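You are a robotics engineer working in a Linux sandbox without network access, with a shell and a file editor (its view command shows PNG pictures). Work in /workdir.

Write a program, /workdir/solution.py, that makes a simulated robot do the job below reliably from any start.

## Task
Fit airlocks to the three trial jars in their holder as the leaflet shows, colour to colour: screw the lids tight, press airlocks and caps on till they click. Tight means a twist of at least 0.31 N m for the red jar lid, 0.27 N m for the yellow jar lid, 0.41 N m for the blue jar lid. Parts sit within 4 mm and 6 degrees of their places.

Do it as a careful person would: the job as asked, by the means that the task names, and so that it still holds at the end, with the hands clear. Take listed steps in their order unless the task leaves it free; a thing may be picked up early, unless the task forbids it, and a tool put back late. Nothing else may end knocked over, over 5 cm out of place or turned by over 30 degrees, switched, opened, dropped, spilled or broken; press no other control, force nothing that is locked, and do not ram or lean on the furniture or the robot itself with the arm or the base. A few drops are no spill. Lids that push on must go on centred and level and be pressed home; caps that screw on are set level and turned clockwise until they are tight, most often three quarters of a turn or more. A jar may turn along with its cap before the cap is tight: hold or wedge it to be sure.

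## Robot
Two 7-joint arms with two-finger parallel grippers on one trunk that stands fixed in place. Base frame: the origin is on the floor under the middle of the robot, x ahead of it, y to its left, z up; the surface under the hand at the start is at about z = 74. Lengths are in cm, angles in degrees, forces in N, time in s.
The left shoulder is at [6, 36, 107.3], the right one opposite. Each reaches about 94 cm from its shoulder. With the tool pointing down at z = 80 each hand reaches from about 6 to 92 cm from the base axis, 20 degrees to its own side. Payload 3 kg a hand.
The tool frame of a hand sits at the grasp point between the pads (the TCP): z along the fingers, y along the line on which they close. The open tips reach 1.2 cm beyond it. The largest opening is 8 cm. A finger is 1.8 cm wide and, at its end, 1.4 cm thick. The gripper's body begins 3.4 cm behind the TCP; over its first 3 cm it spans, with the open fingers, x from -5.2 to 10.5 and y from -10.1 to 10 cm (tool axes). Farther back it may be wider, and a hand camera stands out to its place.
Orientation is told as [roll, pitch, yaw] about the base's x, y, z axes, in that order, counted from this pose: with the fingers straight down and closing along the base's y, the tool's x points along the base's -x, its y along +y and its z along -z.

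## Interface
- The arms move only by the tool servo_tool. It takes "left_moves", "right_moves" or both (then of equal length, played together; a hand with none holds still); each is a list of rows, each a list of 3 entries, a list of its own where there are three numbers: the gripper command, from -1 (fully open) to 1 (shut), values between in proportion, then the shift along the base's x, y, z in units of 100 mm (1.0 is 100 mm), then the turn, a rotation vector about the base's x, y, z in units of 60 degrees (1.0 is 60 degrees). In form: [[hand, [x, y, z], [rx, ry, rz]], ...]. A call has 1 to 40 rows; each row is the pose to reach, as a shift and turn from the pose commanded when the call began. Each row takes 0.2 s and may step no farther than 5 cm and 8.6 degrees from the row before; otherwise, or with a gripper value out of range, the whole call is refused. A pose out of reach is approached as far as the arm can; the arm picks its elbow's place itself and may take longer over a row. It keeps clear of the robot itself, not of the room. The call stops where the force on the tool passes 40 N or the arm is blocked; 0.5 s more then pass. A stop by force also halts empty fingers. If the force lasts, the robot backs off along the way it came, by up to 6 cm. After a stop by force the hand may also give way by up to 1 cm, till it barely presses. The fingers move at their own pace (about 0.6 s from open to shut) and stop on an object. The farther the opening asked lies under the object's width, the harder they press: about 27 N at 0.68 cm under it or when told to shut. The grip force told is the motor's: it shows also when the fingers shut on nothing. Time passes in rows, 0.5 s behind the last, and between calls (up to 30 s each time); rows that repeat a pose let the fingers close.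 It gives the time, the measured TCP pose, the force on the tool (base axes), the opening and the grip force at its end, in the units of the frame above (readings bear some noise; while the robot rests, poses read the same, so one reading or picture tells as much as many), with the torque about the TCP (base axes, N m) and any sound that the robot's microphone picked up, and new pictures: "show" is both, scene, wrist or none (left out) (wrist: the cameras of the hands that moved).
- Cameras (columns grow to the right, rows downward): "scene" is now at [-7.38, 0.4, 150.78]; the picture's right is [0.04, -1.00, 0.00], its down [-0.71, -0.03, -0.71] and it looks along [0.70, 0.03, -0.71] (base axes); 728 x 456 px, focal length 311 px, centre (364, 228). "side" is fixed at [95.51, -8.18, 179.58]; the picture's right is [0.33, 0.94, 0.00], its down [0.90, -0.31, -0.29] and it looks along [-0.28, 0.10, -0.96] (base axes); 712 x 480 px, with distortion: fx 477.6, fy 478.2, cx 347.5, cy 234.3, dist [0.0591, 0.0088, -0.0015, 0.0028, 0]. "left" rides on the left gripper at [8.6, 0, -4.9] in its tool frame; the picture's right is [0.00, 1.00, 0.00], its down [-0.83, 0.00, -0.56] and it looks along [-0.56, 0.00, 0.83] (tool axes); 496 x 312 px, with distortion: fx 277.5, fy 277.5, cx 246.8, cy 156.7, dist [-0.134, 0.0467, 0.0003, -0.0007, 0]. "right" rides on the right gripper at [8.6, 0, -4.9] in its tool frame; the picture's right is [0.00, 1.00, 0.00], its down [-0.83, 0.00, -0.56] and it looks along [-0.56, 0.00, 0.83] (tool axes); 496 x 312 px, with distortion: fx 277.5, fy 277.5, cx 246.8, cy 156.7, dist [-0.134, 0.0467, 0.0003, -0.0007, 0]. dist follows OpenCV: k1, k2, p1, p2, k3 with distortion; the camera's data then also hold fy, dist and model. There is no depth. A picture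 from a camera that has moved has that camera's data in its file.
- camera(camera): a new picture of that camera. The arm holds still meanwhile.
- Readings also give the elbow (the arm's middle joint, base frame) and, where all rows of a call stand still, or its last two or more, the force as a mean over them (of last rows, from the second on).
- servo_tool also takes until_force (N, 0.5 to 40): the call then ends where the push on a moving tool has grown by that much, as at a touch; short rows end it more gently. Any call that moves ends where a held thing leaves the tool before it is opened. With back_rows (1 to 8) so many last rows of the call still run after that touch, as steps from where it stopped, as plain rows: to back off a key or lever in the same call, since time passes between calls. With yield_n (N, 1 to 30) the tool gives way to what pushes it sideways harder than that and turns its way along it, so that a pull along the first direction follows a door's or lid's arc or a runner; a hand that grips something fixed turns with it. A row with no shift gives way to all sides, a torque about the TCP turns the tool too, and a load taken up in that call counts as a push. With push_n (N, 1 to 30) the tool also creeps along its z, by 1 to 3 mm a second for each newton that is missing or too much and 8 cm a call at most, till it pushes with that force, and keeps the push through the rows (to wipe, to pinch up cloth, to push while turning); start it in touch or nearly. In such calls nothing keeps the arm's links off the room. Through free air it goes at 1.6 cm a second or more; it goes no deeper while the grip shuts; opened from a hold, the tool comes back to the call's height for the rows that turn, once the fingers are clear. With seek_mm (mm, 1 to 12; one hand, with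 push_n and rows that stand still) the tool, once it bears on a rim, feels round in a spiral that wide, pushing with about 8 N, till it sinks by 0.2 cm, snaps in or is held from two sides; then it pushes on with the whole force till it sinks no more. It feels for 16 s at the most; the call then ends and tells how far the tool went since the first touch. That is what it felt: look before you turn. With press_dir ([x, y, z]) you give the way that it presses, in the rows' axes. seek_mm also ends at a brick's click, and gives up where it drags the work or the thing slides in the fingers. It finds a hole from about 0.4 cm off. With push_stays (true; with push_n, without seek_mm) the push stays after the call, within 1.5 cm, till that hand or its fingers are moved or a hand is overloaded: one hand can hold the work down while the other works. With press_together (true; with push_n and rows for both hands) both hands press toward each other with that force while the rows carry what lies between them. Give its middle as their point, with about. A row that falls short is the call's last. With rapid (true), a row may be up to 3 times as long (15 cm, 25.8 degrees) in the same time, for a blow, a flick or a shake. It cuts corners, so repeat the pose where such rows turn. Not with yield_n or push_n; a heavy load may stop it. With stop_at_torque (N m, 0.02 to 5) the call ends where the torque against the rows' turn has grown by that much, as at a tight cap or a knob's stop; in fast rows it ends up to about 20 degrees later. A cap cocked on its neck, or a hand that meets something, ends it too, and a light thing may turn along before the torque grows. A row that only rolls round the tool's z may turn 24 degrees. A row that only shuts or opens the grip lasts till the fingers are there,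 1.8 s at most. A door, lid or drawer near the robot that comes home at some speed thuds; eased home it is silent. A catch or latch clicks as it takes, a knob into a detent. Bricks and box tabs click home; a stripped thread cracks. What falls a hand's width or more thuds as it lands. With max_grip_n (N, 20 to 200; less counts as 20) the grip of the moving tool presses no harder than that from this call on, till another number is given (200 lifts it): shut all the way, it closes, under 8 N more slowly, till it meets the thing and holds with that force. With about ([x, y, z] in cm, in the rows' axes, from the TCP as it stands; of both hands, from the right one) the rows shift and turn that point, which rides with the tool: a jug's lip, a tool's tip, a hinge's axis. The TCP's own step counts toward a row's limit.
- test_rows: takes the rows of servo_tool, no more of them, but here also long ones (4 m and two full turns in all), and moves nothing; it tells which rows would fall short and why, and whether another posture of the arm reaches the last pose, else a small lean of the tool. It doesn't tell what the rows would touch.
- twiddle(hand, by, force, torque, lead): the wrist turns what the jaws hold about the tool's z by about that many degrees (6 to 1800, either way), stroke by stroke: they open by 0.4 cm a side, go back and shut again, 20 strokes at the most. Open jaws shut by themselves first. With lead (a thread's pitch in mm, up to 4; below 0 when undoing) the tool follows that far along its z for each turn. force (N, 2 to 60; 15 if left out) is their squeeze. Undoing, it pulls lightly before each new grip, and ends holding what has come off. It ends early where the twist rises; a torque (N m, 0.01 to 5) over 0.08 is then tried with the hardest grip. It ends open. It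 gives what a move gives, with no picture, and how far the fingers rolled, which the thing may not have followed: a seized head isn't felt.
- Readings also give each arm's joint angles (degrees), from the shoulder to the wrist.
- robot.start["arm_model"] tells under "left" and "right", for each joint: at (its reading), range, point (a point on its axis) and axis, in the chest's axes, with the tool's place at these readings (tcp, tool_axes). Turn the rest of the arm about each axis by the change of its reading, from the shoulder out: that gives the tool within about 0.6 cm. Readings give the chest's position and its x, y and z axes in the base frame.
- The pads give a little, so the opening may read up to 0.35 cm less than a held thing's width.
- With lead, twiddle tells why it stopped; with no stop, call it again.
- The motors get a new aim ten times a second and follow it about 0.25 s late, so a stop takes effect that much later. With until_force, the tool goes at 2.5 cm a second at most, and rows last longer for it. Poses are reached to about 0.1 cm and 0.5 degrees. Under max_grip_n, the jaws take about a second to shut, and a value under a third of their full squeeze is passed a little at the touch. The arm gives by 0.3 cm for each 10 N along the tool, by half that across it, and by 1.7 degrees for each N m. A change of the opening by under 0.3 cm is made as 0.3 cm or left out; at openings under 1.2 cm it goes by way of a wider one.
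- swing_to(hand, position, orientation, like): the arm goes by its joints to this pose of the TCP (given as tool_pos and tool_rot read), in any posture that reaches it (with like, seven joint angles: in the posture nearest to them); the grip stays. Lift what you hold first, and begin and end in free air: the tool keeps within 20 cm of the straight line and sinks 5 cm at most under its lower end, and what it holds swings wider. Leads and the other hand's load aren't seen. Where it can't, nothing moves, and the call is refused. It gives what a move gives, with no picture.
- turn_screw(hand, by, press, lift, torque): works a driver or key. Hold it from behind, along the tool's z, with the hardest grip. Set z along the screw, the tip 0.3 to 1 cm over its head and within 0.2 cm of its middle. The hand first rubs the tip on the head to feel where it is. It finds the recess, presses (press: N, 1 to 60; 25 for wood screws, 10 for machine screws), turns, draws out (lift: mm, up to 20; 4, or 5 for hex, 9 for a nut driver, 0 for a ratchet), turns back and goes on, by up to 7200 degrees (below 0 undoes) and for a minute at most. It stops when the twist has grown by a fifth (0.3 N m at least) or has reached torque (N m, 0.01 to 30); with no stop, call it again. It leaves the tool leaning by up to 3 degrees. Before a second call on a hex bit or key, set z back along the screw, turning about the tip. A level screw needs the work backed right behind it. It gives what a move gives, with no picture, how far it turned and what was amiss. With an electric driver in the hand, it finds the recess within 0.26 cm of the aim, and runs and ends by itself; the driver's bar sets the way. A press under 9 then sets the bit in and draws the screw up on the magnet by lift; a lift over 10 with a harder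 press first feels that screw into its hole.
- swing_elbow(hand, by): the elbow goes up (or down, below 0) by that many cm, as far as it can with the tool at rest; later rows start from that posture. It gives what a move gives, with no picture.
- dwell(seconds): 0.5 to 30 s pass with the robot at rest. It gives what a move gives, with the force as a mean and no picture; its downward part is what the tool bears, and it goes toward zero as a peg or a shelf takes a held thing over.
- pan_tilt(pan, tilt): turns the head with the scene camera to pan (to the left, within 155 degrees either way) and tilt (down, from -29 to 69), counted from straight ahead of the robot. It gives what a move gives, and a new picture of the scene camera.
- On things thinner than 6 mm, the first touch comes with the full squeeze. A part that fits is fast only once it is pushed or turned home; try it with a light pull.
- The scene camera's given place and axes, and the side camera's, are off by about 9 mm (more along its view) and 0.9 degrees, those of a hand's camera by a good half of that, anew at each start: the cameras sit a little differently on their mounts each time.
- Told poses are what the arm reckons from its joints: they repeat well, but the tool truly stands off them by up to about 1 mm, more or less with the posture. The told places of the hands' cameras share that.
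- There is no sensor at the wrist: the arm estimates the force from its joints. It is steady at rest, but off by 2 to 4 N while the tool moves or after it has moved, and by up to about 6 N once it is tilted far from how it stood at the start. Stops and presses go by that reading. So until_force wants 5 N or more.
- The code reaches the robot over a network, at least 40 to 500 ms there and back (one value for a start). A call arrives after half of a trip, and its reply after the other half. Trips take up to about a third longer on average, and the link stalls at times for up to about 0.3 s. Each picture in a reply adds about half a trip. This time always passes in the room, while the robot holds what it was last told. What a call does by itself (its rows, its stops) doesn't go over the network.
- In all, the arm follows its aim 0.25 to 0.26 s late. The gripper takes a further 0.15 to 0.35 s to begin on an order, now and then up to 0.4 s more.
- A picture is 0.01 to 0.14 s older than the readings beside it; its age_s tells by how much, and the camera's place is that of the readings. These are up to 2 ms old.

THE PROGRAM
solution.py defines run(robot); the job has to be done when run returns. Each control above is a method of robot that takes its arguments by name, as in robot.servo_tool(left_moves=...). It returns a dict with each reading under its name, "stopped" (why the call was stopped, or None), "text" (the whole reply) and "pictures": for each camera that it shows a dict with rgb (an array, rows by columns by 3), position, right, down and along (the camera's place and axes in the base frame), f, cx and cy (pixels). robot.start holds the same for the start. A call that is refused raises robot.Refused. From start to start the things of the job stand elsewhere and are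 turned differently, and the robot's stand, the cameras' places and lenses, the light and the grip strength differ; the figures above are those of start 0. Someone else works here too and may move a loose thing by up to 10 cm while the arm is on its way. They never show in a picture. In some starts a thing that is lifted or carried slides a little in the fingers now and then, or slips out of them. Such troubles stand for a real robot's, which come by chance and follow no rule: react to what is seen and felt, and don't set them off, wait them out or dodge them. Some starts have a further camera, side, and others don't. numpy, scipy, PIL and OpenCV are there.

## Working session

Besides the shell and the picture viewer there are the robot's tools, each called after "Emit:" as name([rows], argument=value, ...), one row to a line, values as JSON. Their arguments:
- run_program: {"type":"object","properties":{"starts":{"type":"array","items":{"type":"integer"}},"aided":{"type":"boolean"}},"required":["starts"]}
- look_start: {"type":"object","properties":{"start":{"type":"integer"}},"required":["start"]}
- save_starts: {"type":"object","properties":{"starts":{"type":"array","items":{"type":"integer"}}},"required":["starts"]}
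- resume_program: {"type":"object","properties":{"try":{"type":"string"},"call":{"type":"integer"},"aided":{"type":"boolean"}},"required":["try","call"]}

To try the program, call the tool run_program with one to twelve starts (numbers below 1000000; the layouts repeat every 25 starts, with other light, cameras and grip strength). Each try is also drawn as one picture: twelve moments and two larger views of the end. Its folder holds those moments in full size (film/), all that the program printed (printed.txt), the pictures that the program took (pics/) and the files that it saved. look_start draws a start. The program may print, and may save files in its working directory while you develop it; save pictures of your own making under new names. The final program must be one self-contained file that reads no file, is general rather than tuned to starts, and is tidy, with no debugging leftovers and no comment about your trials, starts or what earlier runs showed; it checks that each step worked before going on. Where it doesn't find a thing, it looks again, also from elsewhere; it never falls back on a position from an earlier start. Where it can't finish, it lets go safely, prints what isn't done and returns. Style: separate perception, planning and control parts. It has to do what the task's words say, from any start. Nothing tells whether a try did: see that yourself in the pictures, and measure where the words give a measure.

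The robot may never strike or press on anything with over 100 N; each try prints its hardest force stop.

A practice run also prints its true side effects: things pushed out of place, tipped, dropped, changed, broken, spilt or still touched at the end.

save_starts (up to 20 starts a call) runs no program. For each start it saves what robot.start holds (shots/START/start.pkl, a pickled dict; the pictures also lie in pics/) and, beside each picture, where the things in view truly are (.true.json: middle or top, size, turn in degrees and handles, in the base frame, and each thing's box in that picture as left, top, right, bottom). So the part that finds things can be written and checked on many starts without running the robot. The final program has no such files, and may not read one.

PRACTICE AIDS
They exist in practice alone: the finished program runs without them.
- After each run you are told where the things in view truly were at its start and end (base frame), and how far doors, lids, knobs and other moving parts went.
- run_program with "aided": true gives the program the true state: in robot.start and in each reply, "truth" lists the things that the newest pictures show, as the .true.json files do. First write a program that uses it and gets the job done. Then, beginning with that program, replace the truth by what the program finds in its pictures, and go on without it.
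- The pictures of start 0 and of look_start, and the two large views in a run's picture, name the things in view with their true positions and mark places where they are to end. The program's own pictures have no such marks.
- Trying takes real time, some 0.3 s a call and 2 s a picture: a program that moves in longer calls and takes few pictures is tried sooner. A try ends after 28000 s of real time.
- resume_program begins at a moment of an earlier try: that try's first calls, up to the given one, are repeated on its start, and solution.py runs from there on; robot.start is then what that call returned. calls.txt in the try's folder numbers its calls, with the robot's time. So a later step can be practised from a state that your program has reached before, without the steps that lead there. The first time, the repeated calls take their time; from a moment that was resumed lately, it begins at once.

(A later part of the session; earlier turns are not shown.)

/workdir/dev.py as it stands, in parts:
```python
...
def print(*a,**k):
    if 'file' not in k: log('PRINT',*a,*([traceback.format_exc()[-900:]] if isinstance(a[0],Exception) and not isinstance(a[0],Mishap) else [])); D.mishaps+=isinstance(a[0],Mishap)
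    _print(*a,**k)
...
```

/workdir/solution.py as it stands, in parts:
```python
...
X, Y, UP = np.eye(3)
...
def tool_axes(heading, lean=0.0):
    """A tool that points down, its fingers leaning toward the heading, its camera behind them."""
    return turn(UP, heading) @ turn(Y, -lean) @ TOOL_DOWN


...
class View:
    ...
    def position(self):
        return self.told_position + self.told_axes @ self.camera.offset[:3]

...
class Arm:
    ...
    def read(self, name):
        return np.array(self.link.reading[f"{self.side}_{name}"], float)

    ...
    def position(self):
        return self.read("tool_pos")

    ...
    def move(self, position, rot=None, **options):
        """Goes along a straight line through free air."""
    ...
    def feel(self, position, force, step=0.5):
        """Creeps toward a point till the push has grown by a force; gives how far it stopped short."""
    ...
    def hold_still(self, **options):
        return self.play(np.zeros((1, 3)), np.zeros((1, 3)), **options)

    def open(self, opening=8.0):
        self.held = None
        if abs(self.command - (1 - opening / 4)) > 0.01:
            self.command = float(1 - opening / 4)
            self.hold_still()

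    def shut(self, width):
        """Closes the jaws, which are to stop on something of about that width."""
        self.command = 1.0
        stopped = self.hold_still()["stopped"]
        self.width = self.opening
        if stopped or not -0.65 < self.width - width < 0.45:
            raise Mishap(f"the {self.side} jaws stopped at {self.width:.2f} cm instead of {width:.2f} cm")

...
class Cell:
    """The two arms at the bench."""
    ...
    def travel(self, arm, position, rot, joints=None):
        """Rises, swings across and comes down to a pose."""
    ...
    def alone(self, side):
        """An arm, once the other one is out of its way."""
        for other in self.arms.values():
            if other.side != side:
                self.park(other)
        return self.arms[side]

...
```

View /workdir/runs/034_start342/film.png

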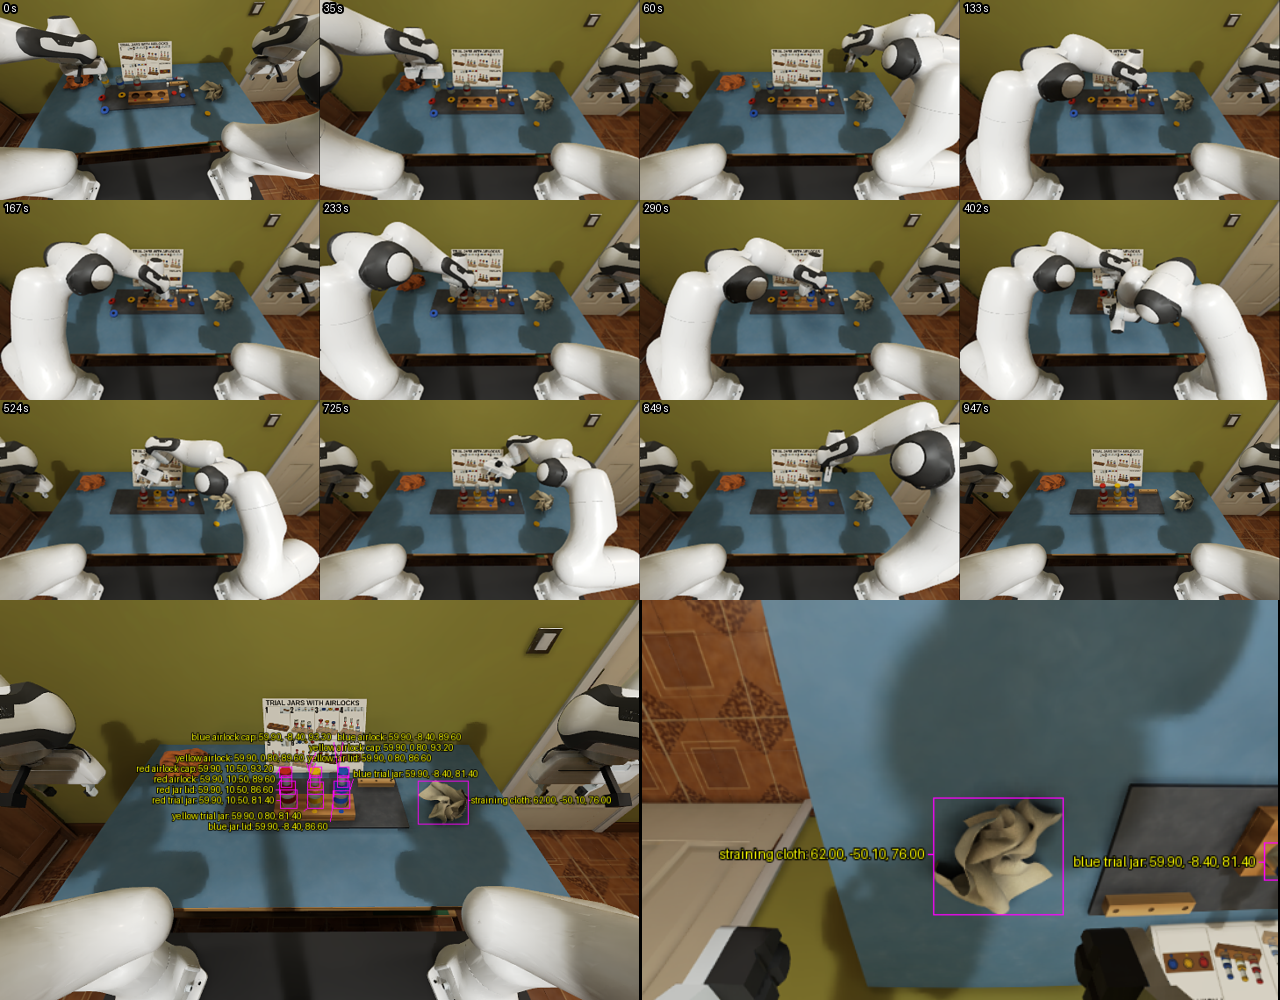

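```bash
cd /workdir && cp solution.py final_solution.py && tail -3 runs/034_start342/calls.txt && tail -2 runs/034_start348/calls.txt && python3 - <<'E'
import json,glob,os,cv2,numpy as np
ims=[]
for run in ('034_start342','034_start346','034_start348'):
    fs=sorted(glob.glob(f'runs/{run}/pics/*.png'),key=lambda f:int(os.path.basename(f).split('_')[0]))
    for f in (fs[-7],fs[-4],fs[-1]):
        im=cv2.resize(cv2.imread(f),(496,312)); cv2.putText(im,run[-3:]+' '+os.path.basename(f)[:-4],(5,20),0,.6,(0,255,255),2); ims.append(im)
cv2.imwrite('v/a.png',np.vstack([np.hstack(ims[i:i+3]) for i in range(0,len(ims),3)]))
E
```

```text
445 942.5 s servo_tool
446 943.7 s servo_tool
447 946.5 s swing_to
428 801.3 s swing_to
429 803.7 s swing_to
```

```bash
cd /workdir && cat > pull.py <<'E'


def run(robot):
    cell = Cell(robot)
    for side, colour, xy in (("right", "blue", (64.7, -13.4)), ("left", "red", (64.9, 5.3)), ("left", "yellow", (64.7, -4.2))):
        arm = cell.alone(side)
        arm.open(5.5)
        rot = tool_axes(0 if side == "right" else 0)
        cell.travel(arm, np.r_[xy, 101.0], rot)
        def tell(tag):
            reply = arm.hold_still(show="both")
            print(colour, tag, arm.position, arm.read("wrist_force"),
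                  [(t["name"], t["centre"][2], t["tilt"]) for t in reply.get("truth", []) if colour in t["name"]])
        tell("before")
        arm.feel(np.r_[xy, 94.0], 10)
        arm.shut(3.9)
        arm.feel(arm.position + 1.0 * UP, 6, 0.2)
        tell("lifted")
        arm.feel(np.r_[arm.position[:2], 94.0], 6, 0.2)
        arm.open(5.5)
        arm.move(arm.position + 7 * UP)
        tell("after")
E
cat final_solution.py pull.py > solution.py && python3 -m py_compile solution.py
```

```text
(no output)
```

Emit:
resume_program(try="034_start348", call=429, aided=true)

```text
start 348: the program ran to its end; ended at 855 s after 33 calls; force stops 0; side effects: none; picture: runs/035_start348/film.png
truly, at the start (base frame, cm): red trial jar middle [78.4, -3.5, 80.4], turned -102.0 degrees; white float middle [72.7, -16.4, 76.6], turned -29.0 degrees; yellow trial jar middle [78.2, 28.2, 80.4], turned 90.0 degrees; white float middle [70.6, -27.7, 76.6], turned -43.0 degrees; blue trial jar middle [77.9, 4.8, 80.4], turned 75.0 degrees; white float middle [71.1, -34.6, 76.6], turned 123.0 degrees; red jar lid middle [66.7, 25.3, 75.9], turned -88.0 degrees; red airlock middle [78.0, -29.0, 79.3], turned -90.0 degrees; red airlock cap middle [77.5, -12.0, 75.6], turned -90.0 degrees; yellow jar lid middle [68.5, 16.0, 75.9], turned -90.0 degrees; yellow airlock middle [78.0, -35.0, 79.3], turned -90.0 degrees; yellow airlock cap middle [55.0, -17.2, 75.2], turned -90.0 degrees; blue jar lid middle [56.1, 24.2, 75.9], turned 107.0 degrees; blue airlock middle [77.5, -17.4, 76.6], turned -72.0 degrees; blue airlock cap middle [60.2, -38.4, 75.5], turned 127.0 degrees; jar holder middle [64.0, -4.0, 76.8], turned -90.0 degrees
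truly, at the end (base frame, cm): red trial jar middle [64.9, 5.3, 81.4], turned -76.0 degrees; white float middle [64.9, 5.4, 90.8], turned 151.0 degrees; yellow trial jar middle [64.9, -4.0, 81.4], turned -49.0 degrees; white float middle [64.6, -13.4, 90.8], turned -66.0 degrees; blue trial jar middle [64.7, -13.4, 81.4], turned -87.0 degrees; white float middle [64.9, -4.1, 90.8], turned -154.0 degrees; red jar lid middle [64.9, 5.3, 86.6], turned -170.0 degrees; red airlock middle [64.9, 5.3, 89.6], turned 38.0 degrees; red airlock cap middle [64.9, 5.3, 93.2], turned -90.0 degrees; yellow jar lid middle [64.9, -4.0, 86.6], turned -169.0 degrees; yellow airlock middle [64.9, -4.0, 89.6], turned -82.0 degrees; yellow airlock cap middle [64.9, -4.0, 93.2], turned -137.0 degrees; blue jar lid middle [64.7, -13.4, 86.6], turned 60.0 degrees; blue airlock middle [64.7, -13.4, 89.6], turned -50.0 degrees; blue airlock cap middle [64.7, -13.4, 93.4], turned 162.0 degrees; jar holder middle [64.0, -4.0, 76.8], turned -90.0 degrees
blue before [ 64.71 -13.4  101.01] [-0.1  0.8 -1.1] [('blue trial jar', 81.4, 0), ('blue jar lid', 86.6, 0), ('blue airlock', 89.6, 0), ('blue airlock cap', 93.4, 0)]
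blue lifted [ 64.72 -13.39  94.98] [ 0.7  0.3 -1.8] [('blue trial jar', 81.4, 0), ('blue jar lid', 86.6, 0), ('blue airlock', 89.6, 0), ('blue airlock cap', 94.4, 0)]
blue after [ 64.68 -13.41 101.  ] [-0.2  1.  -1.6] [('blue trial jar', 81.4, 0), ('blue jar lid', 86.6, 0), ('blue airlock', 89.6, 0), ('blue airlock cap', 93.4, 0)]
red before [ 64.88   5.31 100.98] [-1.7  2.   1.7] [('red trial jar', 81.4, 0), ('red jar lid', 86.6, 0), ('red airlock', 89.6, 0), ('red airlock cap', 93.2, 0)]
red lifted [64.91  5.32 95.  ] [-0.6  1.9 -2.6] [('red trial jar', 82.3, 0), ('red jar lid', 87.5, 0), ('red airlock', 90.6, 0), ('red airlock cap', 94.2, 0)]
red after [ 64.92   5.3  101.04] [-0.6  1.4 -1.6] [('red trial jar', 81.4, 0), ('red jar lid', 86.6, 0), ('red airlock', 89.6, 0), ('red airlock cap', 93.2, 0)]
yellow before [ 64.67  -4.21 100.97] [-0.4  2.8  0.4] [('yellow trial jar', 81.4, 0), ('yellow jar lid', 86.6, 0), ('yellow airlock', 89.6, 0), ('yellow airlock cap', 93.2, 0)]
yellow lifted [64.76 -4.17 95.03] [-1.4  2.1 -2.9] [('yellow trial jar', 82.4, 0), ('yellow jar lid', 87.6, 0), ('yellow airlock', 90.6, 0), ('yellow airlock cap', 94.3, 0)]
yellow after [ 64.77  -4.15 101.05] [-0.9  0.9 -0.9] [('yellow trial jar', 81.4, 0), ('yellow jar lid', 86.6, 0), ('yellow airlock', 89.6, 0), ('yellow airlock cap', 93.2, 0)]
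```

```bash
cd /workdir && cp final_solution.py solution.py; tail -75 runs/034_start348/calls.txt | awk '{d=$2-p; p=$2; printf "%s:%s(%.1f) ", $1, substr($4,1,2), d}'; echo; ls runs/034_start348/pics | grep png | sort -n | tail -14 | tr '\n' ' '; echo; cat runs/0{27,28,29,30,32}_*/dev.txt | grep "heard" | sed 's/.*heard//' | sort | uniq -c | sort -rn | head; echo; grep -c "feel 30" runs/0{27,28,29,30,32}_*/dev.txt | grep -v ":0"
```

```text
355:se(680.1) 356:se(1.8) 357:se(1.2) 358:se(0.9) 359:se(2.3) 360:sw(5.9) 361:se(0.9) 362:se(0.8) 363:se(1.9) 364:se(2.0) 365:se(1.2) 366:se(1.0) 367:se(0.7) 368:se(1.9) 369:sw(2.9) 370:se(2.6) 371:se(0.8) 372:se(1.2) 373:se(1.7) 374:se(1.7) 375:se(1.0) 376:se(2.1) 377:sw(1.6) 378:se(0.8) 379:se(0.8) 380:se(1.8) 381:se(2.0) 382:se(1.0) 383:se(1.0) 384:se(0.8) 385:se(1.8) 386:sw(3.2) 387:sw(2.7) 388:sw(2.3) 389:se(1.0) 390:se(0.8) 391:se(1.2) 392:se(1.7) 393:se(1.8) 394:se(0.9) 395:se(2.2) 396:sw(2.7) 397:se(0.8) 398:se(0.8) 399:se(1.8) 400:se(2.0) 401:se(4.6) 402:se(1.6) 403:se(1.0) 404:se(0.7) 405:se(1.6) 406:se(1.3) 407:sw(2.9) 408:sw(2.2) 409:sw(2.5) 410:se(0.9) 411:se(0.8) 412:se(1.2) 413:se(1.8) 414:se(1.7) 415:se(1.0) 416:se(2.1) 417:sw(1.5) 418:se(0.8) 419:se(0.8) 420:se(1.2) 421:se(2.0) 422:se(4.9) 423:se(1.1) 424:se(1.0) 425:se(0.8) 426:se(1.4) 427:se(1.1) 428:sw(2.7) 429:sw(2.4) 
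391_right.png 394_right.png 399_right.png 407_right.png 412_right.png 417_right.png 425_right.png 430_right.png 436_left.png 445_left.png 451_left.png 458_right.png 466_right.png 473_right.png 
    293  snap
      8  thud

15:run017: seek_mm did NOT find grommet from 0.36/0.5/0.75 offset (16 s each) -> use vision + own tapping. Disturbance: yellow cap was moved 7.5cm while hand approached it.
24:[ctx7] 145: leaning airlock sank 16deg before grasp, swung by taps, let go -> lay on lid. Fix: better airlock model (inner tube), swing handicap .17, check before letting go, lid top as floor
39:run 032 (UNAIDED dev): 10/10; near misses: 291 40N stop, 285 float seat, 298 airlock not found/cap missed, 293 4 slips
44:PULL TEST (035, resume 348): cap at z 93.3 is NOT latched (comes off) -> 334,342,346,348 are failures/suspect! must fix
```

```bash
cd /workdir && python3 - <<'E'
import glob,re,collections
C=collections.Counter()
for f in sorted(glob.glob('runs/0*_start*/dev.txt')):
    L=open(f).read().split('\n')
    for i,l in enumerate(L):
        if 'heard snap' in l:
            nxt=[m for m in L[i+1:i+3] if 'feel' in m and m.split()[0]==l.split()[0]]
            if nxt:
                m=re.search(r'feel (\d+) short ([\d.]+) (\[.*?\]) F (\[.*?\]) (\w+ ?\w*)',nxt[0])
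                C[m[1],m[5].split()[-1]]+=1
                if m[1]=='7' and 'cap' in m[5] and f>'runs/027': print(f[5:17],nxt[0][:150])
            else: C['other']+=1; print(f[5:17],'OTHER',L[i-1][:110],'|',L[i+1][:80])
print(C)
E
grep -h "feel 22.*cap" runs/032_*/dev.txt | cut -c1-130 | head -30; python3 - <<'E'
import json,glob,os,cv2,numpy as np
ims=[]
fs=sorted(glob.glob('/workdir/runs/034_start348/pics/*.png'),key=lambda f:int(os.path.basename(f).split('_')[0]))
for f in fs[-9:]:
    im=cv2.resize(cv2.imread(f),(496,312)); cv2.putText(im,os.path.basename(f)[:-4],(5,20),0,.6,(0,255,255),2); ims.append(im)
cv2.imwrite('/workdir/v/a.png',np.vstack([np.hstack(ims[i:i+3]) for i in range(0,len(ims),3)]))
E
```

```text
022_start113 OTHER [413 785s w1397]   feel 7 short 0.47 [64.98 -9.02 94.14] F [-1.8 -2.   0.7] yellow cap r0.84 at [64.98 -9.   9 | [415 791s w1417]   feel 22 short 1.19 [65.05 -8.98 93.74] F [ 1.4 -1.   2.4] yel
022_start113 OTHER [452 852s w1580]   feel 7 short 0.55 [65.15  0.42 94.17] F [ 0.4 -1.   2.6] red cap r0.85 at [65.06  0.46 93.4 | [454 858s w1601]   feel 22 short 1.18 [65.11  0.39 93.74] F [0.7 0.9 1.1] red ca
022_start116 OTHER [405 740s w1476]   feel 7 short 0.44 [ 59.64 -13.41  94.12] F [-0.9  0.3  1.5] blue cap r0.86 at [ 59.66 -13.3 | [407 745s w1493]   feel 22 short 1.25 [ 59.76 -13.31  93.77] F [ 0.4 -1.5 -0.5] 
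022_start121 OTHER [434 769s w1430]   feel 7 short 0.51 [69.96 -8.59 94.19] F [-0.5  1.   2.8] blue cap r0.83 at [69.98 -8.54 93. | [436 774s w1453]   feel 22 short 1.44 [69.97 -8.52 94.03] F [-1.4  0.4  0.7] blu
022_start121 OTHER [453 797s w1499]   feel 7 short 0.51 [69.79 10.54 94.13] F [-1.1 -0.1  1.7] red cap r0.88 at [69.8  10.58 93.4 | [455 802s w1519]   feel 22 short 1.46 [69.86 10.64 94.01] F [-1.6  0.7  1.5] red
022_start122 OTHER [400 811s w1615]   feel 7 short 0.43 [64.98 10.67 94.1 ] F [-1.3 -2.4  2.1] red cap r0.72 at [64.96 10.66 93.3 | [402 817s w1640]   feel 22 short 1.46 [65.06 10.75 93.97] F [ 0.9 -3.3  0.2] red
022_start122 OTHER [419 844s w1689]   feel 7 short 0.47 [65.05  0.98 94.09] F [ 0.5 -1.8  2.1] yellow cap r0.70 at [65.02  0.98 9 | [421 850s w1710]   feel 22 short 1.33 [65.17  1.13 93.83] F [ 0.6 -1.1 -0.8] yel
022_start123 OTHER [405 834s w1548]   feel 7 short 0.54 [65.03 -4.13 94.16] F [0.  0.1 1.9] yellow cap r0.80 at [65.07 -4.15 93.4 | [407 840s w1568]   feel 22 short 1.38 [64.99 -4.14 93.94] F [-1.2 -1.1  2.1] yel
022_start140 OTHER [439 800s w1504]   feel 7 short 0.48 [65.11  0.93 94.07] F [0.1 0.1 2.2] yellow cap r0.77 at [65.08  0.91 93.3 | [441 805s w1521]   feel 22 short 1.35 [65.16  0.97 93.78] F [0.2 1.5 0.1] yellow
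022_start140 OTHER [460 838s w1578]   feel 7 short 0.54 [64.89 -8.74 94.18] F [-0.5 -0.8 -0.3] blue cap r0.88 at [64.9  -8.72 93. | [462 843s w1596]   feel 22 short 1.22 [64.87 -8.71 93.79] F [ 0.6  0.9 -0.1] blu
022_start140 OTHER [483 876s w1656]   feel 7 short 0.56 [64.96 10.61 94.14] F [0.2 0.  1.4] red cap r0.83 at [64.95 10.6  93.45]  | [485 881s w1676]   feel 22 short 1.17 [64.95 10.68 93.72] F [1.1 0.3 2.8] red ca
022_start150 OTHER [787 1426s w2470]   feel 7 short 0.45 [64.68 15.47 92.13] F [0.9 0.8 0.6] red airlock r0.54 at [64.66 15.5  89 | [789 1432s w2485]   feel 22 short 1.44 [64.72 15.54 91.98] F [0.7 0.9 1.2] red a
023_start126 OTHER [490 951s w1700]   feel 7 short 0.49 [64.97 10.89 94.14] F [0.6 0.5 2.5] yellow cap r0.78 at [65.04 10.9  93.3 | [492 956s w1718]   feel 22 short 1.24 [65.05 10.89 93.77] F [1.3 1.1 2.9] yellow
023_start126 OTHER [528 1019s w1818]   feel 7 short 0.47 [65.03 20.58 94.08] F [-0.1  0.8  4. ] red cap r0.80 at [64.95 20.55 93. | [530 1025s w1838]   feel 22 short 1.04 [65.13 20.54 93.53] F [ 0.4 -0.5  2.3] re
023_start127 OTHER [576 1052s w1943]   feel 7 short 0.46 [64.92 -8.65 94.08] F [-1.7  2.1  1. ] blue cap r0.82 at [64.98 -8.58 93 | [578 1057s w1960]   feel 22 short 1.23 [64.94 -8.62 93.69] F [0.  1.3 1. ] blue 
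023_start127 OTHER [597 1083s w2009]   feel 7 short 0.48 [64.93  0.93 94.15] F [-0.8  3.   1.2] yellow cap r0.85 at [64.95  0.95  | [599 1089s w2023]   feel 22 short 1.22 [65.01  1.03 93.77] F [-1.2  2.5  0.9] ye
023_start132 OTHER [467 1018s w1929]   feel 7 short 0.47 [59.99 15.32 94.15] F [0.3 1.4 2.2] red cap r0.85 at [60.01 15.39 93.36] | [469 1024s w1950]   feel 22 short 0.98 [60.02 15.28 93.54] F [1.9 1.2 0.8] red c
023_start135 OTHER [455 940s w1849]   feel 7 short 0.45 [59.97  5.76 94.15] F [-0.6  0.   0.4] yellow cap r0.89 at [59.94  5.79 9 | [457 946s w1867]   feel 22 short 1.13 [60.    5.77 93.54] F [ 0.2  0.8 -1.5] yel
023_start135 OTHER [475 974s w1913]   feel 7 short 0.51 [59.62 15.44 94.15] F [-0.1  1.7  0.3] red cap r0.87 at [59.66 15.51 93.4 | [477 980s w1931]   feel 22 short 0.85 [59.63 15.4  93.37] F [1.2 2.1 0.1] red ca
023_start137 OTHER [415 819s w1605]   feel 7 short 0.47 [59.88  0.28 94.1 ] F [3.2 1.7 1.6] red cap r0.82 at [59.91  0.3  93.37]  | [417 825s w1624]   feel 22 short 1.38 [59.94  0.35 93.84] F [2.1 0.9 1.7] red ca
023_start137 OTHER [435 858s w1688]   feel 7 short 0.48 [ 59.73 -18.7   94.13] F [2.5 0.2 1.7] blue cap r0.82 at [ 59.73 -18.74   | [437 863s w1707]   feel 22 short 0.96 [ 59.73 -18.6   93.51] F [ 3.2 -0.6  2.2] 
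023_start149 OTHER [443 804s w1559]   feel 7 short 0.46 [ 59.81 -18.57  94.1 ] F [-1.4 -1.7  1.1] blue cap r0.72 at [ 59.82 -18.5 | [445 810s w1577]   feel 22 short 1.15 [ 59.97 -18.48  93.66] F [-0.3 -0.3  1.3] 
023_start149 OTHER [485 872s w1681]   feel 7 short 0.52 [59.82  0.49 94.14] F [-0.3  0.   2.1] red cap r0.76 at [59.85  0.51 93.4 | [487 878s w1697]   feel 22 short 1.17 [59.94  0.49 93.72] F [ 0.7 -1.2  1.8] red
023_start165 OTHER [433 806s w1524]   feel 7 short 0.50 [64.97  1.11 94.08] F [-0.3  1.1  2.4] yellow cap r0.85 at [64.91  1.11 9 | [435 812s w1541]   feel 22 short 1.36 [65.04  1.22 93.83] F [ 0.7 -0.3  2.1] yel
023_start165 OTHER [454 844s w1591]   feel 7 short 0.56 [64.97 -8.62 94.26] F [0.1 0.1 3.3] blue cap r0.86 at [64.97 -8.61 93.45] | [456 849s w1607]   feel 22 short 1.38 [65.04 -8.66 94.04] F [ 0.7 -1.5  2.3] blu
023_start165 OTHER [477 883s w1664]   feel 7 short 0.49 [64.93 10.56 94.19] F [0.  0.  2.2] red cap r0.86 at [64.9  10.56 93.39]  | [479 888s w1681]   feel 22 short 1.46 [65.02 10.64 94.06] F [ 0.5 -0.3  0.7] red
023_start175 OTHER [501 946s w1724]   feel 7 short 0.47 [65.05  6.07 94.15] F [-0.1  0.5  1.2] yellow cap r0.79 at [65.05  6.08 9 | [503 952s w1741]   feel 22 short 1.28 [65.2   6.16 93.83] F [0.1 0.1 1.4] yellow
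023_start175 OTHER [523 982s w1799]   feel 7 short 0.50 [64.92 -3.41 94.2 ] F [0.  1.1 0.9] blue cap r0.88 at [64.95 -3.42 93.39] | [525 988s w1818]   feel 22 short 1.36 [65.06 -3.51 93.96] F [0.5 0.8 3. ] blue c
025_start131 OTHER [456 820s w1676]   feel 7 short 0.47 [65.07  1.03 94.13] F [-0.5  1.1  1.5] yellow cap r0.67 at [65.07  1.03 9 | [458 826s w1690]   feel 22 short 1.31 [65.19  1.09 93.85] F [-0.6 -0.4  0.7] yel
025_start134 OTHER [268 512s w970]   feel 7 short 0.60 [ 60.25 -13.94  90.93] F [-1.9 -1.4 -3.5] blue airlock r0.58 at [ 60.02 -1 | [270 517s w988]   feel 22 short 0.79 [ 60.31 -13.92  90.13] F [-1.2 -0.4 -3.1] b
025_start134 OTHER [403 766s w1436]   feel 7 short 0.56 [ 60.07 -13.42  94.22] F [1.9 0.6 1.2] blue cap r0.89 at [ 60.11 -13.44   | [405 772s w1452]   feel 22 short 0.95 [ 60.18 -13.47  93.57] F [ 0.4 -0.2  2. ] 
025_start134 OTHER [431 815s w1526]   feel 7 short 0.55 [59.67 -4.09 94.25] F [2.8 0.6 4.5] yellow cap r0.74 at [59.68 -4.1  93.4 | [433 821s w1544]   feel 22 short 0.99 [59.7  -4.08 93.65] F [3.4 1.2 4.7] yellow
025_start134 OTHER [453 855s w1598]   feel 7 short 0.52 [60.1   5.4  94.17] F [ 1.3 -0.6  2.3] red cap r0.86 at [60.06  5.43 93.4 | [455 861s w1615]   feel 22 short 1.03 [60.14  5.47 93.61] F [ 0.3 -0.3  2.1] red
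025_start139 OTHER [449 842s w1771]   feel 7 short 0.53 [64.88  1.02 94.15] F [0.2 0.1 2. ] yellow cap r0.84 at [64.85  1.05 93.4 | [451 847s w1788]   feel 22 short 1.05 [65.01  1.06 93.6 ] F [0.5 0.3 1.5] yellow
025_start139 OTHER [469 878s w1839]   feel 7 short 0.60 [65.1  -8.37 94.19] F [ 0.5 -0.4  2.5] blue cap r0.73 at [65.09 -8.34 93. | [471 883s w1855]   feel 22 short 1.03 [65.   -8.36 93.57] F [-0.1  0.4  2.9] blu
025_start142 OTHER [455 1009s w1809]   feel 7 short 0.49 [59.78 10.35 94.08] F [-1.1 -0.2 -0.6] red cap r0.83 at [59.86 10.39 93. | [457 1015s w1826]   feel 22 short 1.28 [59.81 10.4  93.77] F [ 0.  -0.9  0.8] re
026_start200 OTHER [473 851s w1518]   feel 7 short 0.49 [64.87  6.04 94.24] F [0.5 1.7 3.9] yellow cap r0.82 at [64.87  6.02 93.4 | [475 856s w1534]   feel 22 short 1.47 [64.92  6.16 94.12] F [-0.7  1.6  3.2] yel
026_start200 OTHER [493 882s w1576]   feel 7 short 0.44 [64.88 15.46 94.09] F [0.9 1.2 3.6] red cap r0.80 at [64.92 15.49 93.36]  | [495 888s w1594]   feel 22 short 1.44 [65.02 15.59 93.94] F [1.4 1.5 2.9] red ca
026_start206 OTHER [447 811s w1482]   feel 7 short 0.61 [64.97 -8.73 94.18] F [-1.  -3.5  2.2] blue cap r0.81 at [65.02 -8.7  93. | [449 817s w1495]   feel 22 short 1.36 [65.01 -8.82 93.95] F [ 0.1 -2.9  3. ] blu
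026_start206 OTHER [469 847s w1538]   feel 7 short 0.57 [65.02  0.97 94.2 ] F [-0.6 -0.3  2.8] yellow cap r0.75 at [65.05  0.98 9 | [471 852s w1557]   feel 22 short 1.26 [65.04  0.9  93.88] F [0.3 0.1 2.4] yellow
026_start206 OTHER [489 880s w1602]   feel 7 short 0.51 [64.74 10.55 94.15] F [0.2 0.7 3.5] red cap r0.88 at [64.74 10.56 93.41]  | [491 886s w1617]   feel 22 short 1.32 [64.78 10.58 93.88] F [0.5 1.1 2.9] red ca
026_start214 OTHER [458 814s w1545]   feel 7 short 0.58 [64.74  1.12 94.12] F [0.1 0.1 3.6] yellow cap r0.77 at [64.66  1.14 93.4 | [460 819s w1564]   feel 22 short 1.31 [64.79  1.18 93.82] F [-0.2 -1.1  1.4] yel
026_start214 OTHER [499 879s w1658]   feel 7 short 0.46 [64.97 10.52 94.14] F [0.  1.7 2.1] red cap r0.80 at [64.99 10.46 93.35]  | [501 884s w1673]   feel 22 short 1.35 [65.08 10.43 93.9 ] F [1.6 0.9 1.1] red ca
026_start218 OTHER [443 857s w1525]   feel 7 short 0.51 [59.74 -3.48 94.22] F [-1.9 -0.7  3.3] blue cap r0.81 at [59.71 -3.43 93. | [445 863s w1537]   feel 22 short 1.18 [59.9  -3.33 93.79] F [-0.5  0.4  1.9] blu
026_start218 OTHER [463 890s w1577]   feel 7 short 0.53 [59.7   5.95 94.18] F [ 0.1 -0.1  1.6] yellow cap r0.89 at [59.77  6.   9 | [465 896s w1589]   feel 22 short 1.25 [59.89  5.99 93.83] F [-1.2  0.   1.8] yel
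026_start220 OTHER [515 886s w1628]   feel 7 short 0.49 [59.86 10.44 94.14] F [-2.3 -0.4  1.6] red cap r0.84 at [59.94 10.49 93.3 | [517 891s w1648]   feel 22 short 1.23 [59.84 10.45 93.76] F [-0.4  0.3  2.8] red
026_start221 OTHER [439 797s w1383]   feel 7 short 0.52 [69.86 10.42 94.22] F [2.7 1.6 0.8] red cap r0.91 at [69.85 10.41 93.42]  | [441 802s w1400]   feel 22 short 1.46 [69.93 10.5  94.1 ] F [ 2.7  0.7 -1.1] red
026_start222 OTHER [404 720s w1389]   feel 7 short 0.47 [64.91  1.14 94.09] F [0.4 0.6 1.8] yellow cap r0.76 at [64.89  1.17 93.3 | [406 726s w1406]   feel 22 short 1.32 [64.95  1.26 93.82] F [0.7 0.2 2.3] yellow
026_start223 OTHER [441 911s w1651]   feel 7 short 0.51 [64.76  5.32 94.16] F [ 1.2 -0.9  2.3] red cap r0.81 at [64.79  5.34 93.4 | [443 917s w1667]   feel 22 short 1.35 [64.86  5.38 93.88] F [ 1.7 -0.7  1.7] red
027_start226 OTHER [474 914s w1786]   feel 7 short 0.57 [65.18 10.81 94.19] F [-0.1 -0.4  4.5] yellow cap r0.76 at [65.06 10.88 9 | [476 920s w1808]   feel 22 short 1.46 [65.18 10.83 94.06] F [0.3 0.3 2.1] yellow
027_start227 OTHER [487 880s w1747]   feel 7 short 0.53 [64.73  0.86 94.17] F [-1.2  1.8  1.2] yellow cap r0.74 at [64.74  0.89 9 | [489 886s w1764]   feel 22 short 1.31 [64.88  0.98 93.89] F [-1.2  2.5  2. ] yel
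027_start227 OTHER [507 914s w1809]   feel 7 short 0.51 [64.86 10.75 94.25] F [-1.8  2.   0.6] red cap r0.82 at [64.86 10.79 93.4 | [509 920s w1824]   feel 22 short 1.42 [64.92 10.76 94.09] F [-0.8  2.8  1. ] red
027_start228 OTHER [461 868s w1702]   feel 7 short 0.49 [60.04  6.02 94.1 ] F [-0.9  0.3  2.5] yellow cap r0.83 at [60.05  6.03 9 | [463 874s w1722]   feel 22 short 1.27 [60.    6.09 93.78] F [1.2 0.8 4.5] yellow
027_start228 OTHER [484 909s w1771]   feel 7 short 0.44 [59.69 -3.62 94.02] F [0.9 1.7 3.4] blue cap r0.77 at [59.66 -3.64 93.33] | [486 914s w1786]   feel 22 short 0.96 [59.81 -3.53 93.37] F [0.8 0.7 3.8] blue c
027_start229 OTHER [428 796s w1619]   feel 7 short 0.52 [60.04 -8.5  94.11] F [-3.5  0.7  0.8] blue cap r0.90 at [60.05 -8.48 93. | [430 801s w1634]   feel 22 short 1.33 [60.17 -8.66 93.84] F [-2.8  0.5  1.5] blu
027_start229 OTHER [451 832s w1695]   feel 7 short 0.54 [59.85 10.41 94.1 ] F [-0.2  0.6  3.2] red cap r0.88 at [59.85 10.42 93.4 | [453 837s w1721]   feel 22 short 1.39 [60.01 10.52 93.89] F [-0.3  1.2  3.9] red
028_start235 OTHER [507 923s w1797]   feel 7 short 0.50 [59.85 15.49 94.17] F [0.  0.7 1.3] red cap r0.57 at [59.84 15.49 93.39]  | [509 928s w1815]   feel 22 short 0.98 [59.92 15.5  93.56] F [0.5 1.1 3.3] red ca
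028_start240 OTHER [459 794s w1510]   feel 7 short 0.52 [64.93 -8.64 94.16] F [-3.4  1.   0.9] blue cap r0.76 at [64.88 -8.7  93. | [461 799s w1525]   feel 22 short 1.32 [65.11 -8.78 93.88] F [-2.6 -0.5  3.7] blu
028_start244 OTHER [454 1003s w1765]   feel 7 short 0.40 [60.03  6.02 94.07] F [-1.5  1.1  1.3] yellow cap r0.78 at [60.08  6.06  | [456 1009s w1782]   feel 22 short 1.30 [60.18  6.15 93.77] F [-1.1 -0.3 -0.5] ye
028_start244 [494 1083s w1898]   feel 7 short 0.44 [60.05 15.65 94.05] F [-1.1  1.5 -1.6] red cap r0.87 at [60.07 15.68 93.33] t0.1
029_start246 [426 845s w1750]   feel 7 short 0.57 [69.92 -8.52 94.31] F [-2.   1.3 -1.3] blue cap r0.90 at [69.95 -8.47 93.47] t0.1
029_start246 OTHER [445 875s w1789]   feel 7 short 0.48 [70.    0.79 94.14] F [0.7 0.7 2. ] yellow cap r0.89 at [70.04  0.76 93.3 | [447 881s w1800]   feel 22 short 1.28 [70.02  0.77 93.79] F [ 0.9 -0.7  1.5] yel
029_start247 OTHER [385 809s w1564]   feel 7 short 0.48 [64.84 10.48 94.29] F [1.1 0.3 1.9] red cap r0.77 at [64.89 10.47 93.4 ]  | [387 815s w1584]   feel 22 short 1.42 [64.92 10.5  94.13] F [1.7 0.  2.4] red ca
029_start251 [464 1003s w1787]   feel 7 short 0.39 [64.75 10.93 93.98] F [ 2.2 -0.5 -1. ] yellow cap r0.81 at [64.75 10.95 93.29] t0.3
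029_start252 OTHER [480 1028s w1993]   feel 7 short 0.43 [65.03 10.57 94.11] F [-3.9  0.5  3. ] red cap r0.85 at [65.03 10.6  93. | [482 1034s w2014]   feel 22 short 1.45 [65.11 10.63 93.98] F [-1.9  1.6  3.1] re
029_start253 [498 1058s w1974]   feel 7 short 0.56 [59.83 -3.41 94.26] F [0.5 0.6 0. ] blue cap r0.80 at [59.8  -3.38 93.46] t0.0
030_start256 OTHER [471 1152s w2692]   feel 7 short 0.49 [64.81 -8.56 94.08] F [1.9 1.5 1.9] blue cap r0.87 at [64.73 -8.61 93.39 | [473 1158s w2702]   feel 22 short 1.24 [64.95 -8.62 93.72] F [2.3 3.3 3.5] blue 
030_start256 OTHER [493 1194s w2746]   feel 7 short 0.54 [64.89  0.92 94.16] F [-0.1 -0.7  0.5] yellow cap r0.78 at [64.88  0.93  | [495 1200s w2761]   feel 22 short 1.01 [64.94  0.96 93.58] F [-0.4  0.6  1.9] ye
030_start256 OTHER [514 1236s w2818]   feel 7 short 0.49 [65.01 10.63 94.18] F [-1.1 -0.9 -0.5] red cap r0.70 at [65.02 10.63 93. | [516 1242s w2836]   feel 22 short 1.22 [65.14 10.74 93.81] F [-0.4 -0.3 -0.3] re
030_start265 OTHER [467 990s w2379]   feel 7 short 0.50 [64.63 10.77 94.11] F [0.9 1.2 0.9] red cap r0.87 at [64.64 10.77 93.42]  | [469 995s w2394]   feel 22 short 1.48 [64.77 10.78 94.01] F [ 2.3 -0.5 -0.3] red
030_start272 OTHER [378 788s w1997]   feel 7 short 0.53 [65.   10.43 94.03] F [-0.4 -0.3  2.9] red cap r0.83 at [64.91 10.46 93.4 | [380 793s w2014]   feel 22 short 1.46 [64.96 10.48 93.9 ] F [-0.1  0.2  0.6] red
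030_start272 OTHER [398 821s w2061]   feel 7 short 0.48 [64.99  0.91 94.16] F [-0.9 -0.9  1.7] yellow cap r0.79 at [64.94  0.92 9 | [400 826s w2076]   feel 22 short 1.38 [64.98  1.03 93.95] F [-1.1  0.3  2.6] yel
030_start275 OTHER [352 749s w1746]   feel 7 short 0.48 [64.82 15.27 92.12] F [0.9 2.2 3. ] red airlock r0.69 at [64.83 15.33 89. | [354 754s w1763]   feel 22 short 1.47 [64.92 15.3  92.01] F [0.6 2.2 2.9] red ai
030_start275 OTHER [479 1060s w2326]   feel 7 short 0.44 [64.78  6.09 94.16] F [-1.2  1.1  1.5] yellow cap r0.78 at [64.8   6.1   | [481 1065s w2340]   feel 22 short 1.37 [64.91  6.13 93.92] F [-0.9  0.9  0.9] ye
030_start275 OTHER [518 1125s w2445]   feel 7 short 0.53 [64.91 15.43 94.13] F [-1.2  0.   2.1] red cap r0.83 at [64.9  15.43 93. | [520 1131s w2463]   feel 22 short 1.27 [64.96 15.36 93.8 ] F [-1.7 -0.3  0.3] re
030_start277 OTHER [508 1122s w2553]   feel 7 short 0.46 [64.89 10.51 94.18] F [0.1 0.8 1.1] red cap r0.86 at [64.85 10.5  93.36] | [510 1128s w2569]   feel 22 short 1.44 [64.85 10.49 94.03] F [0.2 1.1 1.1] red c
032_start283 OTHER [471 965s w2117]   feel 7 short 0.51 [59.86  0.98 94.21] F [0.6 0.3 2.1] yellow cap r0.90 at [59.91  0.94 93.4 | [473 970s w2133]   feel 22 short 1.22 [59.95  0.93 93.83] F [ 0.7 -0.6  2.9] yel
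032_start288 OTHER [440 901s w1797]   feel 7 short 0.48 [ 64.87 -18.7   94.18] F [-0.2 -1.3  1.8] blue cap r0.87 at [ 64.83 -18.6 | [442 906s w1813]   feel 22 short 1.25 [ 64.93 -18.66  93.85] F [ 0.3 -0.9 -0.4] 
032_start288 OTHER [460 935s w1869]   feel 7 short 0.47 [65.01  0.37 94.21] F [-0.2 -0.7  1.6] red cap r0.79 at [65.01  0.39 93.3 | [462 941s w1887]   feel 22 short 1.35 [65.09  0.45 93.96] F [ 0.6 -0.7  2.4] red
032_start293 OTHER [583 1255s w2637]   feel 7 short 0.46 [59.79 -3.6  94.12] F [-0.8  0.7  4.8] blue cap r0.77 at [59.73 -3.6  93 | [585 1260s w2653]   feel 22 short 1.21 [59.88 -3.7  93.73] F [-1.5 -1.7  5.5] bl
032_start293 OTHER [604 1293s w2703]   feel 7 short 0.54 [59.84  6.05 94.11] F [-0.8  0.4  1.8] yellow cap r0.86 at [59.88  6.09  | [606 1298s w2718]   feel 22 short 1.29 [59.95  6.14 93.8 ] F [-0.3 -0.5  3. ] ye
032_start294 [472 943s w2045]   feel 7 short 0.42 [59.81 15.46 94.07] F [0.  0.6 0.7] red cap r0.83 at [59.83 15.52 93.3 ] t0.4
032_start298 OTHER [427 960s w2068]   feel 7 short 0.45 [65.1  -4.23 94.21] F [-2.3  0.5  3.1] yellow cap r0.77 at [65.13 -4.27 9 | [429 965s w2086]   feel 22 short 1.31 [65.26 -4.38 93.92] F [-1.8  0.5  4. ] yel
Counter({('22', 'airlock'): 303, ('22', 'cap'): 208, 'other': 78, ('7', 'cap'): 6, ('8', 'None'): 1})
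[426 911s w1830]   feel 22 short 1.47 [59.9   5.53 94.16] F [1.5 1.  2.6] red cap r0.90 at [59.89  5.51 93.26] t0.2
[444 945s w1896]   feel 22 short 1.46 [ 59.88 -13.69  93.99] F [2.  2.3 1.2] blue cap r0.83 at [ 59.9  -13.65  93.21] t0.3
[461 982s w1967]   feel 22 short 1.49 [59.87 -4.12 94.12] F [0.3 1.5 1.9] yellow cap r0.81 at [59.92 -4.14 93.25] t0.2
[454 941s w2074]   feel 22 short 1.44 [59.9  -8.52 93.97] F [ 1.  -0.6  1.1] blue cap r0.89 at [60.   -8.58 93.25] t0.0
[473 970s w2133]   feel 22 short 1.22 [59.95  0.93 93.83] F [ 0.7 -0.6  2.9] yellow cap r0.90 at [60.    0.89 93.02] t0.5
[492 1002s w2201]   feel 22 short 1.46 [60.01 10.64 94.04] F [ 0.3 -1.5  1.7] red cap r0.71 at [60.   10.64 93.29] t0.5
[396 857s w1759]   feel 22 short 1.45 [59.49 -4.04 94.14] F [-0.1 -0.8  4.4] yellow cap r0.67 at [59.44 -4.09 93.31] t0.4
[416 898s w1837]   feel 22 short 1.28 [ 59.85 -13.66  93.77] F [-1.1  0.2  1.5] blue cap r0.87 at [ 59.9  -13.62  93.05] t0.5
[435 935s w1907]   feel 22 short 1.45 [59.93  5.56 94.03] F [ 0.   1.2 -1.7] red cap r0.85 at [60.02  5.55 93.19] t0.4
[569 1156s w2586]   feel 22 short 1.40 [59.84 -3.67 93.79] F [-0.4  0.3  2.5] blue cap r0.79 at [59.94 -3.55 93.14] t0.8
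[590 1191s w2648]   feel 22 short 1.45 [59.85 15.59 94.05] F [-0.8  2.2  1.6] red cap r0.75 at [59.87 15.6  93.22] t0.5
[608 1230s w2717]   feel 22 short 1.48 [59.75  5.91 94.  ] F [-0.9  0.5  0.2] yellow cap r0.72 at [59.74  5.9  93.23] t0.3
[419 863s w1902]   feel 22 short 1.45 [59.84 -9.12 94.17] F [ 0.8 -1.2  1.4] yellow cap r0.86 at [59.83 -9.1  93.33] t0.4
[439 898s w1961]   feel 22 short 1.28 [59.97  0.42 93.84] F [ 1.7 -0.9  2.7] red cap r0.77 at [59.98  0.42 93.03] t0.4
[458 935s w2044]   feel 22 short 1.21 [ 59.82 -18.52  93.82] F [ 0.5 -2.   5.4] blue cap r0.69 at [ 59.85 -18.49  93.04] t0.5
[422 874s w1754]   feel 22 short 1.39 [64.98 -9.08 93.79] F [ 0.5 -1.   0.7] yellow cap r0.89 at [65.06 -8.97 93.11] t0.8
[442 906s w1813]   feel 22 short 1.25 [ 64.93 -18.66  93.85] F [ 0.3 -0.9 -0.4] blue cap r0.87 at [ 64.89 -18.62  93.05] t0.3
[462 941s w1887]   feel 22 short 1.35 [65.09  0.45 93.96] F [ 0.6 -0.7  2.4] red cap r0.79 at [65.09  0.47 93.12] t0.4
[437 899s w2022]   feel 22 short 1.47 [ 59.81 -13.45  93.92] F [0.3 0.9 0.6] blue cap r0.80 at [ 59.87 -13.4   93.2 ] t0.4
[455 936s w2088]   feel 22 short 1.48 [59.9  -4.06 94.01] F [1.5 2.3 1.6] yellow cap r0.81 at [59.88 -4.05 93.25] t0.5
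[476 973s w2157]   feel 22 short 1.50 [60.04  5.25 94.11] F [0.9 0.2 1.7] red cap r0.85 at [60.05  5.21 93.25] t0.5
[585 1260s w2653]   feel 22 short 1.21 [59.88 -3.7  93.73] F [-1.5 -1.7  5.5] blue cap r0.77 at [59.83 -3.7  92.97] t0.5
[606 1298s w2718]   feel 22 short 1.29 [59.95  6.14 93.8 ] F [-0.3 -0.5  3. ] yellow cap r0.86 at [59.99  6.18 93.13] t0.2
[627 1338s w2793]   feel 22 short 1.47 [60.2  15.56 94.02] F [-1.9  0.9  5.1] red cap r0.85 at [60.19 15.56 93.25] t0.4
[435 883s w1942]   feel 22 short 1.50 [59.94  6.02 93.96] F [0.2 1.3 2.7] yellow cap r0.83 at [59.98  6.03 93.26] t0.4
[455 916s w2001]   feel 22 short 1.47 [59.77 -3.63 94.05] F [-0.4  1.2  3.6] blue cap r0.88 at [59.7  -3.63 93.28] t0.2
[429 965s w2086]   feel 22 short 1.31 [65.26 -4.38 93.92] F [-1.8  0.5  4. ] yellow cap r0.77 at [65.29 -4.43 93.16] t0.3
[450 1007s w2164]   feel 22 short 1.45 [ 64.9  -13.34  94.01] F [-0.8  0.   0.6] blue cap r0.80 at [ 64.84 -13.36  93.28] t0.6
[488 1081s w2271]   feel 22 short 1.47 [64.72  5.3  94.  ] F [-1.6 -0.3  0. ] red cap r0.82 at [64.77  5.36 93.26] t0.5
```

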